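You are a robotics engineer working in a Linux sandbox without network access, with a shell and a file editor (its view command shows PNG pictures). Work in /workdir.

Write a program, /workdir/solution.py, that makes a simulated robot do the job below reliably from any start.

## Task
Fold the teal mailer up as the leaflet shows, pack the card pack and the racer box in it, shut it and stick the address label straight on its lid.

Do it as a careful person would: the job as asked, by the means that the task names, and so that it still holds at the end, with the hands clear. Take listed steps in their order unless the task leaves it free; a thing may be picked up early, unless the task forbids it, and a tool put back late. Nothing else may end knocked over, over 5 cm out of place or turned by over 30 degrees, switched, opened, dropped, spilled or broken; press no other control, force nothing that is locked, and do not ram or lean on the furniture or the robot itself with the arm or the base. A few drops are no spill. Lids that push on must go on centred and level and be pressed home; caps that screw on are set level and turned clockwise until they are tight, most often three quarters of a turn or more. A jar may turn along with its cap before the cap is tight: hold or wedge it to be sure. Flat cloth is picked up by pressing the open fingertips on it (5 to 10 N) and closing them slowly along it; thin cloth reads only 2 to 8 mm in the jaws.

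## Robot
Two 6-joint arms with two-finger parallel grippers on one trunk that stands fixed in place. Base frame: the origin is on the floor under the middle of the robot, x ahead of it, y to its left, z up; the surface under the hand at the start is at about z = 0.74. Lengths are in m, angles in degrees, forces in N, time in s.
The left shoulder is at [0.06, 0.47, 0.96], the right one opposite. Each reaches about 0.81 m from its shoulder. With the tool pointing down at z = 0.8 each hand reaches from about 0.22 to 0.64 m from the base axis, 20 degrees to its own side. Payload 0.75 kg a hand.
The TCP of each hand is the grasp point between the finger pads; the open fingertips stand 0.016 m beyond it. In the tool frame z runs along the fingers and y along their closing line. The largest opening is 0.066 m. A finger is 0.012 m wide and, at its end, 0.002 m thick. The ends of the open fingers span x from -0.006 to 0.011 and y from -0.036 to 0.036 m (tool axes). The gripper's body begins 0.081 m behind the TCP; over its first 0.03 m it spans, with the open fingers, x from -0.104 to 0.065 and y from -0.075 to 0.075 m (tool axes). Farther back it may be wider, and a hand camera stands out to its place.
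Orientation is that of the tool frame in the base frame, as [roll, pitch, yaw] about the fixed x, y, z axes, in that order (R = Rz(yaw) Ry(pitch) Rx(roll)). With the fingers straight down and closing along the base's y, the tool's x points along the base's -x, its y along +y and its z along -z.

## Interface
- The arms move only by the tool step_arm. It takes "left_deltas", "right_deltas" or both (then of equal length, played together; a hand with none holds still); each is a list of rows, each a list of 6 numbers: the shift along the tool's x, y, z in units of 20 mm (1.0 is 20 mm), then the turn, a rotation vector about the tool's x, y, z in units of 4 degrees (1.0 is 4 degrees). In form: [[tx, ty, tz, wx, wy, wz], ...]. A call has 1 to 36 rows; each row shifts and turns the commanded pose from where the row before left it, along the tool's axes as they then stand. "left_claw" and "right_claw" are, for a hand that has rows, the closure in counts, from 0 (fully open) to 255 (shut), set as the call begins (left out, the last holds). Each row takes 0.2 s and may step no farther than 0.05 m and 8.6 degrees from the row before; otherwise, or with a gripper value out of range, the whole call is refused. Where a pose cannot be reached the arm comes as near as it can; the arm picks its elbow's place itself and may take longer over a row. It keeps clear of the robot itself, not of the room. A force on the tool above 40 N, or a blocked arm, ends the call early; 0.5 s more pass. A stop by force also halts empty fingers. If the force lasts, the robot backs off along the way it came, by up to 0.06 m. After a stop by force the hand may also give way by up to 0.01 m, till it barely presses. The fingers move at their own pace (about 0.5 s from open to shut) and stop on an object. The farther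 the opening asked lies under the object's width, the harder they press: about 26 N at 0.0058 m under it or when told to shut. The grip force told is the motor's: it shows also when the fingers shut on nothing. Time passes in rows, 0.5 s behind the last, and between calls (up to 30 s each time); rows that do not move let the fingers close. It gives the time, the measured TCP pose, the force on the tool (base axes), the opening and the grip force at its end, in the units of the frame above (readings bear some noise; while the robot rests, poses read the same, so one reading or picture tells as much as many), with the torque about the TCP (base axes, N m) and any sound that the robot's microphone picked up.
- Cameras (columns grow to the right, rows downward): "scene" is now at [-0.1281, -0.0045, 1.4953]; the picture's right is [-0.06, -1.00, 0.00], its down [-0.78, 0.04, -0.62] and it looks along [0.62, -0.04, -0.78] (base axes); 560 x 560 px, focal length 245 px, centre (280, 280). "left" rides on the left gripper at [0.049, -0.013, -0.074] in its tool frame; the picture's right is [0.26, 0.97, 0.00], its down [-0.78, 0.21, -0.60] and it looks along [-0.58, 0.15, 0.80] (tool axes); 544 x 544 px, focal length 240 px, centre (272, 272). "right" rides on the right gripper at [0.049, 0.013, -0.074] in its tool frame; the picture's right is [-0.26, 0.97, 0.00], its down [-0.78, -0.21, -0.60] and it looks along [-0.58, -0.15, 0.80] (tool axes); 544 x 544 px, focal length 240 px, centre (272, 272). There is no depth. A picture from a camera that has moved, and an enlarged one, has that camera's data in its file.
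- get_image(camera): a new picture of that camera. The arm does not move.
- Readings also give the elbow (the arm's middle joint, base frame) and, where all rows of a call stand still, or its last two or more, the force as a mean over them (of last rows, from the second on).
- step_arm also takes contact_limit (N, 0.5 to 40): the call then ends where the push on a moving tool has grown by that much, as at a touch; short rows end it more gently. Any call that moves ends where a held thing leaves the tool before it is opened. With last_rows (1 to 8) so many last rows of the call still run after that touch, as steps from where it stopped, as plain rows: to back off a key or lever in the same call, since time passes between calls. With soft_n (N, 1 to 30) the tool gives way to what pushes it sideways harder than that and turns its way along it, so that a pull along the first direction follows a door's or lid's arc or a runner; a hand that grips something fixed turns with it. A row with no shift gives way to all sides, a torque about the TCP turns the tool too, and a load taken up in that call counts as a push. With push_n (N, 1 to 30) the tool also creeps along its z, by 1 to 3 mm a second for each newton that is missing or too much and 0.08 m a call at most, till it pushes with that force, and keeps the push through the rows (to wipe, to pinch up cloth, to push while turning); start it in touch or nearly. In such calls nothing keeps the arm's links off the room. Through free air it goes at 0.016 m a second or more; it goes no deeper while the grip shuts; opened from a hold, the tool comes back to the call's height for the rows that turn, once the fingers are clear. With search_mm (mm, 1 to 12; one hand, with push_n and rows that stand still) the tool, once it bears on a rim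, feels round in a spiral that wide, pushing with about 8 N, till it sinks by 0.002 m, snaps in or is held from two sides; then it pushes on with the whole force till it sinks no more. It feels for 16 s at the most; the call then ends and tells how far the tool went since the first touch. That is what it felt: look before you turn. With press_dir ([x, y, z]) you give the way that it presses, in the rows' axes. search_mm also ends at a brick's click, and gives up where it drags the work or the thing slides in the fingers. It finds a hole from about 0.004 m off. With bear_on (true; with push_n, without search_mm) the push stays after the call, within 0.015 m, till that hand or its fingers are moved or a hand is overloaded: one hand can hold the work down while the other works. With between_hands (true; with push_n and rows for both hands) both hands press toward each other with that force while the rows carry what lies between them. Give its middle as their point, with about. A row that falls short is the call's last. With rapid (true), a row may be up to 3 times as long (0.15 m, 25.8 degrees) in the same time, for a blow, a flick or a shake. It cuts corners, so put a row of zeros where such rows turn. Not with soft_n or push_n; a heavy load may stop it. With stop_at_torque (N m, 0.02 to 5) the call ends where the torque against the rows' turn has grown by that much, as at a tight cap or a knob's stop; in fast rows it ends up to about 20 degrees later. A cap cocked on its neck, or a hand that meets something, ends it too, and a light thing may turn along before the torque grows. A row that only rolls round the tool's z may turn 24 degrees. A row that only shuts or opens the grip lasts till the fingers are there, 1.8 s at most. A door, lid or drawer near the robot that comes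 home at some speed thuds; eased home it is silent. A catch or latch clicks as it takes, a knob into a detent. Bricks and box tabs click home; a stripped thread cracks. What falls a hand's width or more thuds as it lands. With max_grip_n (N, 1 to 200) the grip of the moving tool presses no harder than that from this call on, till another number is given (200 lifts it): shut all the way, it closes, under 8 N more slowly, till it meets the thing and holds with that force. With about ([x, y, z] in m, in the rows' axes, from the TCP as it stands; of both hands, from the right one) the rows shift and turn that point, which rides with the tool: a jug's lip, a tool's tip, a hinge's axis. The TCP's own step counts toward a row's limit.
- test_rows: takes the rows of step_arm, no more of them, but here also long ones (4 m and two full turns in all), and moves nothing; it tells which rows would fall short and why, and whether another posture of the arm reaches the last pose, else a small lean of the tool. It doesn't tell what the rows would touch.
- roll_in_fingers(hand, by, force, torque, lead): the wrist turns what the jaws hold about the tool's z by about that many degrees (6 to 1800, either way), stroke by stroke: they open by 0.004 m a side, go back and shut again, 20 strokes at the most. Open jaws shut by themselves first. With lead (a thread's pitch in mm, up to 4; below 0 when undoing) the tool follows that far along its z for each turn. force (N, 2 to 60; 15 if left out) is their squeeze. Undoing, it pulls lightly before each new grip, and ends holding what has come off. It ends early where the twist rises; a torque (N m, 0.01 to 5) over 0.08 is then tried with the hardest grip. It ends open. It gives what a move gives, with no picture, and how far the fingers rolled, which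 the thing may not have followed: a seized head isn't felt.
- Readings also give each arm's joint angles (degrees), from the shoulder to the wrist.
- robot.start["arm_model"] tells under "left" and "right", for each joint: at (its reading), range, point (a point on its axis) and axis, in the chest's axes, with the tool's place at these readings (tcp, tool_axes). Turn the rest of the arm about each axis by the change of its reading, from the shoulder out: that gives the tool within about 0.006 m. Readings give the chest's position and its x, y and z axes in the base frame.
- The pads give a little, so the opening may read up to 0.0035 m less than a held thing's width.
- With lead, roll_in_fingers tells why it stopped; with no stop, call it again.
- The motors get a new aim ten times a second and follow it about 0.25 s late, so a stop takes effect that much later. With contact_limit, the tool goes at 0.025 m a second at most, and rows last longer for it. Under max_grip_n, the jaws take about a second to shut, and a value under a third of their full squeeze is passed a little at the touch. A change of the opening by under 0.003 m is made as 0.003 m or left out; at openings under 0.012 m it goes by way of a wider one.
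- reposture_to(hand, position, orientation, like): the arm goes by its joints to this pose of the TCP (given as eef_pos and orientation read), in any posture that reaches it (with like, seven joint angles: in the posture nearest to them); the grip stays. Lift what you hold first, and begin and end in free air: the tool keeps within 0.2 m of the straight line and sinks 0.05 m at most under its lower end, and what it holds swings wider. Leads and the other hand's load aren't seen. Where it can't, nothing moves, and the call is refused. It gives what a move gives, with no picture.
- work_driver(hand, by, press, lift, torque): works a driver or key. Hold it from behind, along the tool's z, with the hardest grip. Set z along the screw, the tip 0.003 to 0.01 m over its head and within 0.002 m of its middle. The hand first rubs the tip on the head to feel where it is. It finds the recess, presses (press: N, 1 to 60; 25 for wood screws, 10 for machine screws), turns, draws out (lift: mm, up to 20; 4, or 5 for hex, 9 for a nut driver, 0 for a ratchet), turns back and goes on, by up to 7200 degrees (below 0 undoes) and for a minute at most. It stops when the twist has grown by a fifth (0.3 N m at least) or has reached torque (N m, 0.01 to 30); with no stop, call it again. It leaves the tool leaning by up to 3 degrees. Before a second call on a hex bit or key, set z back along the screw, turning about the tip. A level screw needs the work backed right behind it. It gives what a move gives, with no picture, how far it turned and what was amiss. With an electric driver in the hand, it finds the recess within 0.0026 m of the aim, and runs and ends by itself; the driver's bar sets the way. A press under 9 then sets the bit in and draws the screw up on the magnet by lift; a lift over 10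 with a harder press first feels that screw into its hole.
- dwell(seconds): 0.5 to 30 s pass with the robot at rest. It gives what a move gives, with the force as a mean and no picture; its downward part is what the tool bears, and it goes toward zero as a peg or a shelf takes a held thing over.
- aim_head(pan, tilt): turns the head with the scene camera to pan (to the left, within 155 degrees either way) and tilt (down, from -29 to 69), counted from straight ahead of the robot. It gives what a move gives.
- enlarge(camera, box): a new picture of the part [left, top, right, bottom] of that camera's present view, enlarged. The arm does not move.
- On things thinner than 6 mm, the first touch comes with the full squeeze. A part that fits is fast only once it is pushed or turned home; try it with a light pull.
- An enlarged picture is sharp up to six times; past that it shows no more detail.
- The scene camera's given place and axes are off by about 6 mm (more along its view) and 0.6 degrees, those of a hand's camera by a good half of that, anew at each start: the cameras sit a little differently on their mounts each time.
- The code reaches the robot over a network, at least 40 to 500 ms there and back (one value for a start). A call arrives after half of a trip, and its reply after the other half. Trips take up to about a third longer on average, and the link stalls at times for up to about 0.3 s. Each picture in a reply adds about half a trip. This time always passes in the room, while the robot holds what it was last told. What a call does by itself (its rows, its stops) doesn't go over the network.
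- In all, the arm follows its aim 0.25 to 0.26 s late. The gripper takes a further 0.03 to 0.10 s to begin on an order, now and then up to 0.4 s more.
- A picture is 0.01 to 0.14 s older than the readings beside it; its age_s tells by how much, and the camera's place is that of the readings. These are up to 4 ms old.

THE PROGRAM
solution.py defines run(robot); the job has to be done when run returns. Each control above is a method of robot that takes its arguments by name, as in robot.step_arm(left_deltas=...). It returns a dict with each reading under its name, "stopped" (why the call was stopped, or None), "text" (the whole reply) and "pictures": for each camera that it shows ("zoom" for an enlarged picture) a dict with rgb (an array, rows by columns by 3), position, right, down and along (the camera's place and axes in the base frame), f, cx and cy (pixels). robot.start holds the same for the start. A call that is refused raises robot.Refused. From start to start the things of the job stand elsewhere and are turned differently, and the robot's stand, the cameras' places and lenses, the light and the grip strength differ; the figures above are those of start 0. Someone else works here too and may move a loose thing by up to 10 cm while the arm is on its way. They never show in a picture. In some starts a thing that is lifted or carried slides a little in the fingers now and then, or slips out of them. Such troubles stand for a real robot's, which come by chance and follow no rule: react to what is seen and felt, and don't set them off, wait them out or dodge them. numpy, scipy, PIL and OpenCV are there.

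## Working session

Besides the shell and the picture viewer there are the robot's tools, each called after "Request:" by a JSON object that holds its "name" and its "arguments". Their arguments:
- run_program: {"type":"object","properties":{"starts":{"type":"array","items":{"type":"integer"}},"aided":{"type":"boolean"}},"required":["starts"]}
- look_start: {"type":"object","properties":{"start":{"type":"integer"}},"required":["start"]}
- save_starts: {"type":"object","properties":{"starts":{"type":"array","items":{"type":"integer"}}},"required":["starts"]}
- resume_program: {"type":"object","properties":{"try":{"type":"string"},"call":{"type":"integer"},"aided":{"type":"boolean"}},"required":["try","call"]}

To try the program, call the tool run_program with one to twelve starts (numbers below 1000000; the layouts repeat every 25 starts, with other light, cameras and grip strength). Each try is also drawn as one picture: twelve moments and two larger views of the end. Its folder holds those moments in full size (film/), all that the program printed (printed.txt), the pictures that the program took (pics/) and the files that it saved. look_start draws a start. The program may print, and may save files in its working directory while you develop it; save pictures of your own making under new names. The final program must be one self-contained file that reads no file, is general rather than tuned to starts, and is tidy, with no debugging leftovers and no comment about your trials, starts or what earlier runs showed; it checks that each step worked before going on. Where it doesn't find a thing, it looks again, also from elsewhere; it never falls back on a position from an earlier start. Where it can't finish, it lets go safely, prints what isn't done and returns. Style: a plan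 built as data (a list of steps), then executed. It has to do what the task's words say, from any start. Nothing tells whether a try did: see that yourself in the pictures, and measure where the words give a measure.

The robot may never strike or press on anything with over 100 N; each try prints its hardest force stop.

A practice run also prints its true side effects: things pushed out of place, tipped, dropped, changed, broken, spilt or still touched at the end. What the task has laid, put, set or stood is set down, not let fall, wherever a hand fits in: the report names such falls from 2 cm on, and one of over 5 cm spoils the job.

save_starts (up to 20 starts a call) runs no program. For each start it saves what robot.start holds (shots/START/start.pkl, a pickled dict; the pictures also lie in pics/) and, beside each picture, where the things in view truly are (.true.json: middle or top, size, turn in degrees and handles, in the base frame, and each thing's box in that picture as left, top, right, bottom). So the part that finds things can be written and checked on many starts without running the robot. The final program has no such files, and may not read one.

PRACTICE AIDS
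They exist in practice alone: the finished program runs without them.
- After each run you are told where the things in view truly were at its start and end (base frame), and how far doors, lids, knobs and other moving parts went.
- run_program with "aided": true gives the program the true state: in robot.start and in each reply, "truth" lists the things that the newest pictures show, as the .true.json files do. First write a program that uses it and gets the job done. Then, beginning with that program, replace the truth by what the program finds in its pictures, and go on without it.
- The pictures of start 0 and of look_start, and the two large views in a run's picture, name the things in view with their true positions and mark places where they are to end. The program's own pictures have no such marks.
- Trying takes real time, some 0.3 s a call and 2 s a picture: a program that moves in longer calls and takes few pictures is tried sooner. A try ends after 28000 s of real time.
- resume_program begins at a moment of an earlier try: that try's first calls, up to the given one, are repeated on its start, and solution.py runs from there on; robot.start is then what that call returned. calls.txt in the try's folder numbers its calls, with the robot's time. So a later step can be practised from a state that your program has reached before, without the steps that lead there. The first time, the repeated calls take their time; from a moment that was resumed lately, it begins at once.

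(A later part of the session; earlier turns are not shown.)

View /workdir/v/a.png

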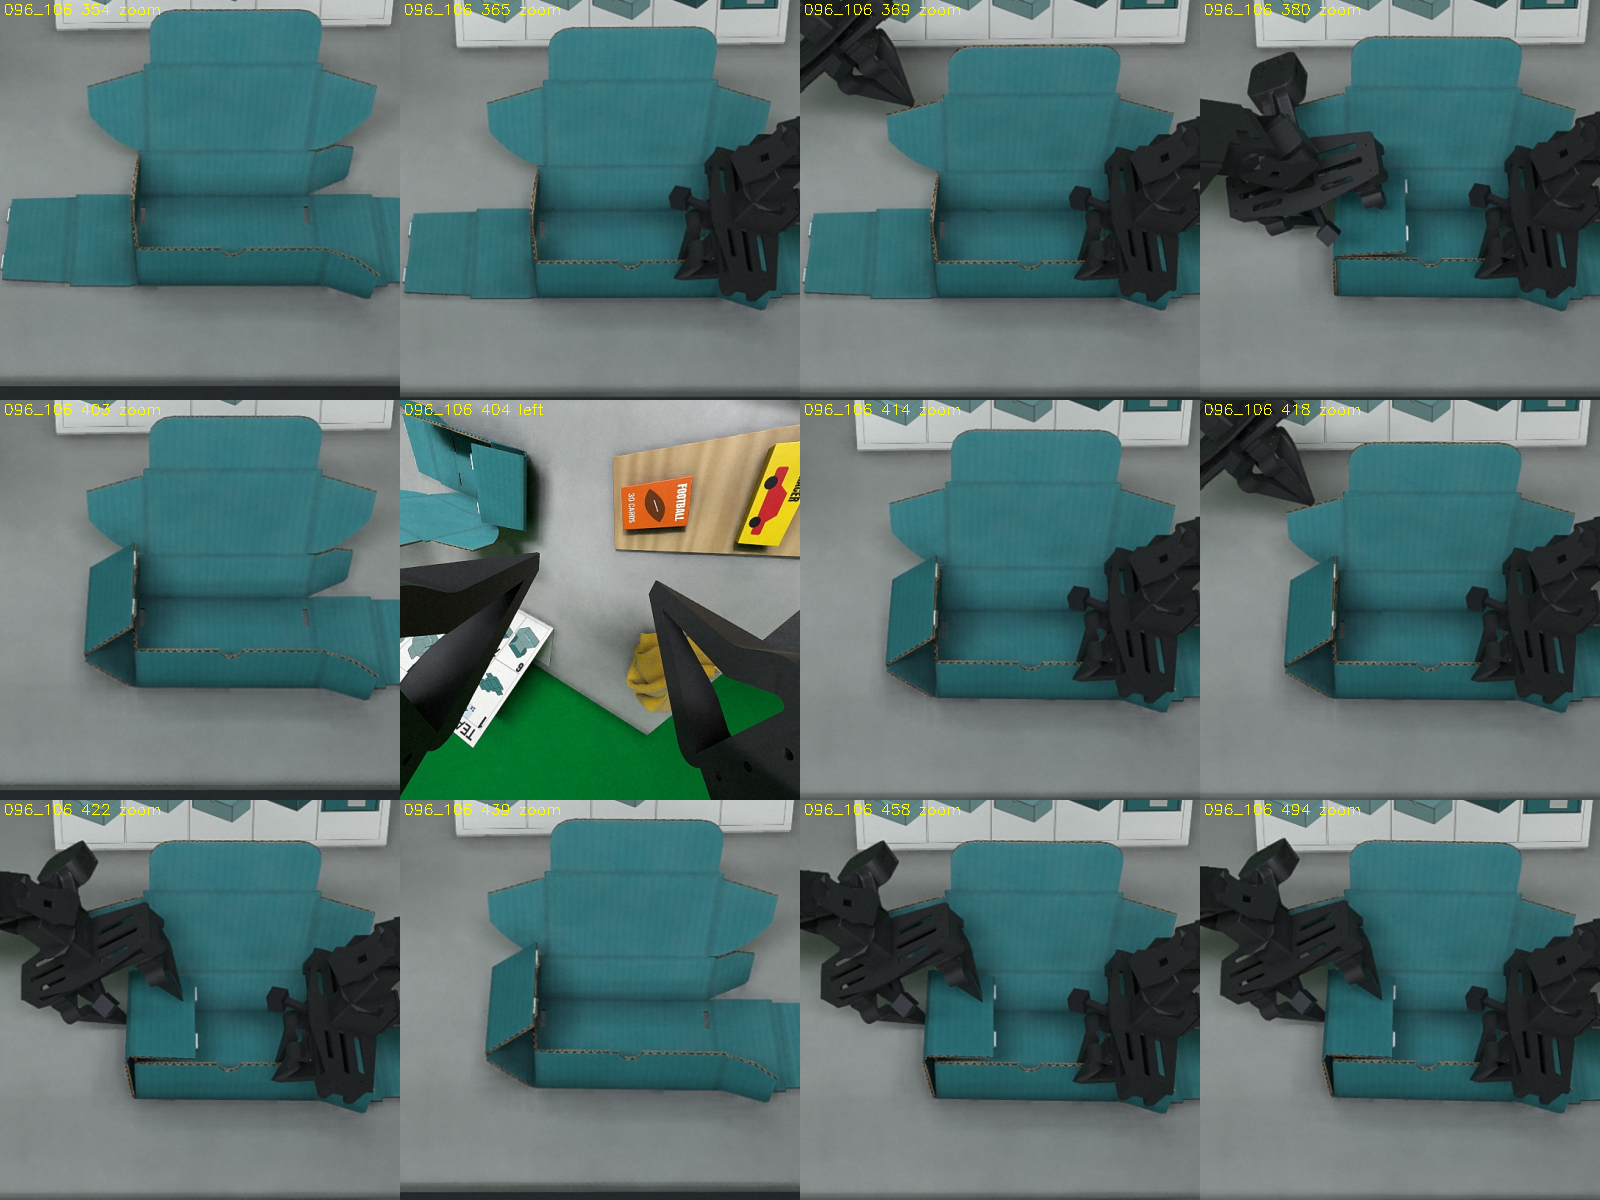

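```bash
cd /workdir; ls; ls src; ls -d */096* 2>/dev/null | head -20; cat src/mp.py
```

```text
__pycache__
dev
pics
runs
shots
solution.py
src
start0
tmp1.py
tmp2.py
v
d0_dev.py
dp.py
dry.py
ed.py
final.py
l1.py
l2.py
l3.py
l4.py
l5.py
lg.sh
lib.py
lint.py
mk.py
mont.py
mp.py
o1.py
o10.py
o11.py
o12.py
o13.py
o14.py
o15.py
o16.py
o17.py
o18.py
o2.py
o3.py
o4.py
o5.py
o6.py
o7.py
o8.py
o9.py
old
p1.py
p2.py
pv.py
q.py
s1_core.py
s2_model.py
s2b_track.py
s2c_things.py
s3_cal.py
s4_job.py
s4b_label.py
s5_plan.py
steps.sh
t1.py
t10.py
t11.py
t12.py
t13.py
t14.py
t15.py
t2.py
t3.py
t4.py
t5.py
t6.py
t7.py
t8.py
t9.py
v0.py
v1.py
v2.py
v3.py
v4.py
v5.py
vl.py
wing.sh
x1.py
x10.py
x11.py
x12.py
x13.py
x14.py
x15.py
x2.py
x3.py
x4.py
x5.py
x6.py
x7.py
x8.py
x9.py
xb.py
xr.py
runs/096_start100
runs/096_start101
runs/096_start102
runs/096_start103
runs/096_start104
runs/096_start105
runs/096_start106
runs/096_start107
runs/096_start108
runs/096_start109
runs/096_start110
runs/096_start111
import sys; from lib import *
# mp.py cols size run:call[:x,y,r] ...
cols,size=int(sys.argv[1]),int(sys.argv[2]); ims=[]
for a in sys.argv[3:]:
    r,c,*crop=a.split(':'); d,m=run_pics(r if '_' in r else r); n=min(m,key=lambda k:abs(k-int(c))); im=cv2.imread(m[n])
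    if crop: h=len(im); x,y,q=[int(float(v)*h) for v in crop[0].split(',')]; im=im[max(0,y-q):y+q,max(0,x-q):x+q]
    im=cv2.resize(im,(size,size),interpolation=cv2.INTER_AREA if size<im.shape[0] else cv2.INTER_CUBIC)
    cv2.putText(im,f"{r.split('start')[-1]} {n} "+os.path.basename(m[n])[:-4].split('_')[1],(3,14),0,0.5,(0,255,255),1); ims.append(im)
while len(ims)%cols: ims.append(np.zeros_like(ims[0]))
cv2.imwrite('/workdir/v/a.png',np.vstack([np.hstack(ims[i:i+cols]) for i in range(0,len(ims),cols)]))
```

```bash
cd /workdir/runs/096_start100; ls; ls film; ls pics | wc -l; ls pics | tail -8; cat printed.txt | tail -20; python3 -c "
import cv2,glob
for f in glob.glob('*.png')+glob.glob('film/*'): print(f, cv2.imread(f).shape if f.endswith(('png','jpg')) else '')"
```

```text
calls.txt
film
film.png
pics
printed.txt
solution.py
00_0s.png
01_54s.png
02_112s.png
03_178s.png
04_278s.png
05_442s.png
06_684s.png
07_849s.png
08_1055s.png
09_1298s.png
10_1609s.png
11_1876s.png
384
874_zoom.json
874_zoom.png
928_zoom.json
928_zoom.png
929_left.json
929_left.png
930_right.json
930_right.png
The mailer is folded, packed, shut and labelled.
film.png (1000, 1280, 3)
film/03_178s.png (400, 640, 3)
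film/01_54s.png (400, 640, 3)
film/05_442s.png (400, 640, 3)
film/11_1876s.png (400, 640, 3)
film/09_1298s.png (400, 640, 3)
film/00_0s.png (400, 640, 3)
film/06_684s.png (400, 640, 3)
film/04_278s.png (400, 640, 3)
film/02_112s.png (400, 640, 3)
film/10_1609s.png (400, 640, 3)
film/08_1055s.png (400, 640, 3)
film/07_849s.png (400, 640, 3)
```

```bash
cd /workdir/src; cat s5_plan.py
```

```text
# ---------------------------------------------------------------- getting ready

def find_blank(job):
    """Park the hands, find the flat mailer and learn from it how the head's camera really sits."""
    rig = job.rig
    job.park(*HANDS)
    rig.call('aim_head', pan=GAZES[-1][0], tilt=GAZES[-1][1])
    blank = job.elsewhere(lambda: find_flat(rig.picture('scene')))
    picture = rig.close_up(carry(blank.frame, (80, 0, 0)), 620)
    blank = refine(blank, [picture], [], (20, 12, 7, 4))
    if fit_camera(blank, picture, (6, 4, 3)) is None:
        raise Setback('the flat mailer is not seen well')
    rig.correct_head(picture.camera)
    job.mailer = blank


def measure_arm(job, hand):
    try:
        calibrate_arm(job.rig, hand, job.mailer)
    finally:
        job.park(hand)
        picture = job.rig.close_up(carry(job.mailer.frame, (80, 0, 0)), 700)
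        before, job.mailer = job.mailer, refine(climb(rove(job.mailer, [picture]), [picture]), [picture], [])
    if gap(before.frame, job.mailer.frame)[0] > 2:
        raise Moved('the mailer has been moved')
    job.finished.add(f'{hand} arm')


def survey(job):
    """Measure from the arms' own origin from now on, and choose where on the table each part of the work is done."""
    rig, middle = job.rig, job.mailer.frame[:3, 3]
    drift = np.mean([middle - carry(arm.base, middle) for arm in rig.arm.values()], 0)[:2]
    for arm in rig.arm.values():
        arm.base, arm.goal = shift(*drift) @ arm.base, shift(*drift) @ arm.goal
    rig.correct_head(shift(*drift) @ rig.view.camera)
    job.mailer = job.mailer.changed((*drift, 0))
    see_label(job)
    job.feeder_yaw = yaw_of(job.label.frame)
    board = job.elsewhere(lambda: find_board(rig.picture('scene')))
    job.obstacles = [(outline_of(feeder_corners(job.label)), FEEDER_TOP), (board, BOARD + 22)]
    feeder, board = job.obstacles[0][0][:, 1].max(), board[:, 1].min()
    flat = max(min(0, board - 245), min(feeder + 245, (feeder + board) / 2))
    left = min(flat, max(board - 265, feeder + 245, -100))
    job.places = {'back ear': vec(297, flat, -flat / 9), 'back wall': vec(395, flat, 0), 'front wall': vec(426, flat, -15),
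                  'left side': vec(385, left, 0), 'right side': vec(380, np.clip(feeder + 395, flat, 140), 0),
                  'packing': vec(392, np.clip(board - 240, -10, 20), 0), 'lid': vec(392, 20, 0)}
    note('survey', drift, feeder, board, [int(p[1]) for p in job.places.values()])  # dev


# ---------------------------------------------------------------- the plan

class Step:
    """One item of the plan.

    done(job, attempts) tells whether it holds, and act(job, attempts) tries to bring that about once the steps that
    it needs hold. folds gives the angles at which it should leave creases, or None if the mailer is not to be looked at.
    """

    def __init__(self, name, act, done, folds=(), needs=(), tries=4):
        self.name, self.act, self.done, self.needs, self.tries = name, act, done, needs, tries
        self.folds = None if folds is None else dict(folds)


def doing(action, *arguments):
    return lambda job, attempts: action(job, *arguments)


def noted(mark):
    return lambda job, attempts: mark in job.finished


def folded(least, *creases):
    return lambda job, attempts: all(job.mailer.angles[name] >= least - 2 * attempts for name in creases)


def placed(work):
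    def done(job, attempts):
        miss = job.mailer.place - job.places[work]
        slack = max(1.0 if job.mailer.angles['front wall'] > 60 else 1.35, attempts / 3)
        return norm(miss[:2]) < 9 * slack and abs(miss[2]) < 3.5 * slack

    return Step(f'slide the mailer into place for the {work}', lambda job, attempts: slide(job, job.places[work]), done, tries=12)


def handle(end, place):
    ear = f'left {end} ear'
    return Step(f'raise the {ear} as a handle', doing(raise_handle, end),
                lambda job, attempts: job.mailer.angles[ear] > 30 or job.mailer.angles[f'{end} wall'] > 30,
                {ear: 55}, [place], 6)


def wall(end, angle, seconds, rest, least, needs):
    return Step(f'fold the {end} wall', lambda job, attempts: crease_wall(job, end, min(angle + 3 * attempts, 164), seconds),
                folded(least, f'{end} wall'), {f'{end} wall': rest, f'left {end} ear': 3}, needs)


def side(hand, place):
    ears = [f'{hand} {end} ear' for end in END]
    tuck_in = Step(f'fold the {hand} ears in', doing(fold_ears, hand), folded(74, *ears), dict.fromkeys(ears, 86), [place])
    roll = Step(f'roll the {hand} side wall over the ears till its tabs click', doing(fold_side, hand),
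                lambda job, attempts: job.mailer.angles[f'{hand} outer wall'] > 82 and (job.clicks[hand] >= 2 or attempts >= 4),
                dict.fromkeys(['front wall', 'back wall', *ears, *(f'{hand} {part}' for part in SIDE_PARTS)], 90),
                [tuck_in, place], 6)
    return Step(f'press the {hand} side wall home', doing(press_side, hand),
                lambda job, attempts: f'{hand} side' in job.finished and job.mailer.angles[f'{hand} outer wall'] > 82,
                needs=[roll])


def build_plan():
    far, askew, front = placed('back ear'), placed('front wall'), placed('lid')
    wings = [Step(f'fold the {hand} wing of the lid', doing(fold_wing, hand), folded(82, f'{hand} wing'),
                  {f'{hand} wing': 88}, [front]) for hand in HANDS]
    tuck = Step('fold the tuck flap', doing(crease_tuck, 116, 1), folded(42, 'tuck flap'), {'tuck flap': 60}, [front])
    shut = Step('shut the lid', doing(shut_lid), lambda job, attempts: job.mailer.angles['lid'] > 68,
                {'lid': 90, 'tuck flap': 90}, [tuck, *wings, front])
    home = Step('press the lid home', doing(press_lid),
                lambda job, attempts: 'lid' in job.finished and job.mailer.angles['lid'] > 82, {'lid': 90}, [shut])
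    room = Step('make room for the fingers at the feeder', doing(turn_feeder), label_is_free, None)
    take = Step('take the label off its feeder', doing(take_label), lambda job, attempts: job.grasp is not None, None, [room])
    return [
        Step('find the flat mailer', doing(find_blank), lambda job, attempts: job.mailer is not None, None),
        *(Step(f'measure the {hand} arm', doing(measure_arm, hand), noted(f'{hand} arm'), None) for hand in HANDS),
        Step('find the board and the feeder', doing(survey), lambda job, attempts: bool(job.places)),
        wall('back', 130, 3, 60, 40, [handle('back', far), far]),
        wall('back', 158, 10, 91, 85, [placed('back wall')]),
        wall('front', 158, 10, 91, 85, [handle('front', askew), askew]),
        *(side(hand, placed(f'{hand} side')) for hand in HANDS),
        *(Step(f'pack the {name}', doing(pack, name), partial(is_packed, name=name), needs=[placed('packing')], tries=6)
          for name in BERTHS),
        shut,
        Step('lay the label on the lid', doing(lay_label), noted('label laid'), needs=[shut, take]),
        home,
        Step('press the label down', doing(press_label), noted('label pressed'), needs=[home]),
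    ]


def achieve(job, step):
    """Work at a step till it holds. An attempt that is given up because a thing was moved counts for little."""
    attempts = 0.0
    while not step.done(job, int(attempts)):
        if attempts >= step.tries:
            raise Stuck(f'could not {step.name}')
        for need in step.needs:
            achieve(job, need)
        job.begin(step, attempts)  # dev
        in_doubt = False
        try:
            step.act(job, int(attempts))
            attempts += 1
        except MISHAPS as setback:
            print(f'{step.name}: {setback}')
            note('SETBACK', setback)  # dev
            job.recover()
            attempts += 0.25 if isinstance(setback, Moved) else 1
            in_doubt = True
        if step.folds is not None:
            job.look(step.folds, in_doubt)


def let_go_of_all(job):
    with suppress(Setback):
        if job.grasp is not None:
            return_label(job)
    with suppress(Setback):
        job.recover()


def run(robot):
    job, plan = Job(robot), build_plan()
    for index, step in enumerate(plan):
        try:
            achieve(job, step)
        except (*MISHAPS, Stuck) as trouble:
            let_go_of_all(job)
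            print(f'Stopped: {trouble}. Not done:', '; '.join(step.name for step in plan[index:]))
            return
    print('The mailer is folded, packed, shut and labelled.')
```

```bash
cd /workdir/src; cat > ev.py <<'EOF'
import sys,glob,cv2,numpy as np
# ev.py RUN : the two large end views of each try, cropped
run=sys.argv[1]; ims=[]
ds=sorted(glob.glob(f'/workdir/runs/{run}_start*'))
for d in ds:
    z=sorted(glob.glob(d+'/pics/*_zoom.png'),key=lambda f:int(f.split('/')[-1].split('_')[0]))[-1]
    im=cv2.imread(z); im=cv2.resize(im,(400,400),interpolation=cv2.INTER_AREA)
    cv2.putText(im,d.split('start')[-1],(3,14),0,0.5,(0,255,255),1); ims.append(im)
while len(ims)%4: ims.append(np.zeros_like(ims[0]))
cv2.imwrite('/workdir/v/a.png',np.vstack([np.hstack(ims[i:i+4]) for i in range(0,len(ims),4)]))
EOF
python3 ev.py 096
```

```text
(no output)
```

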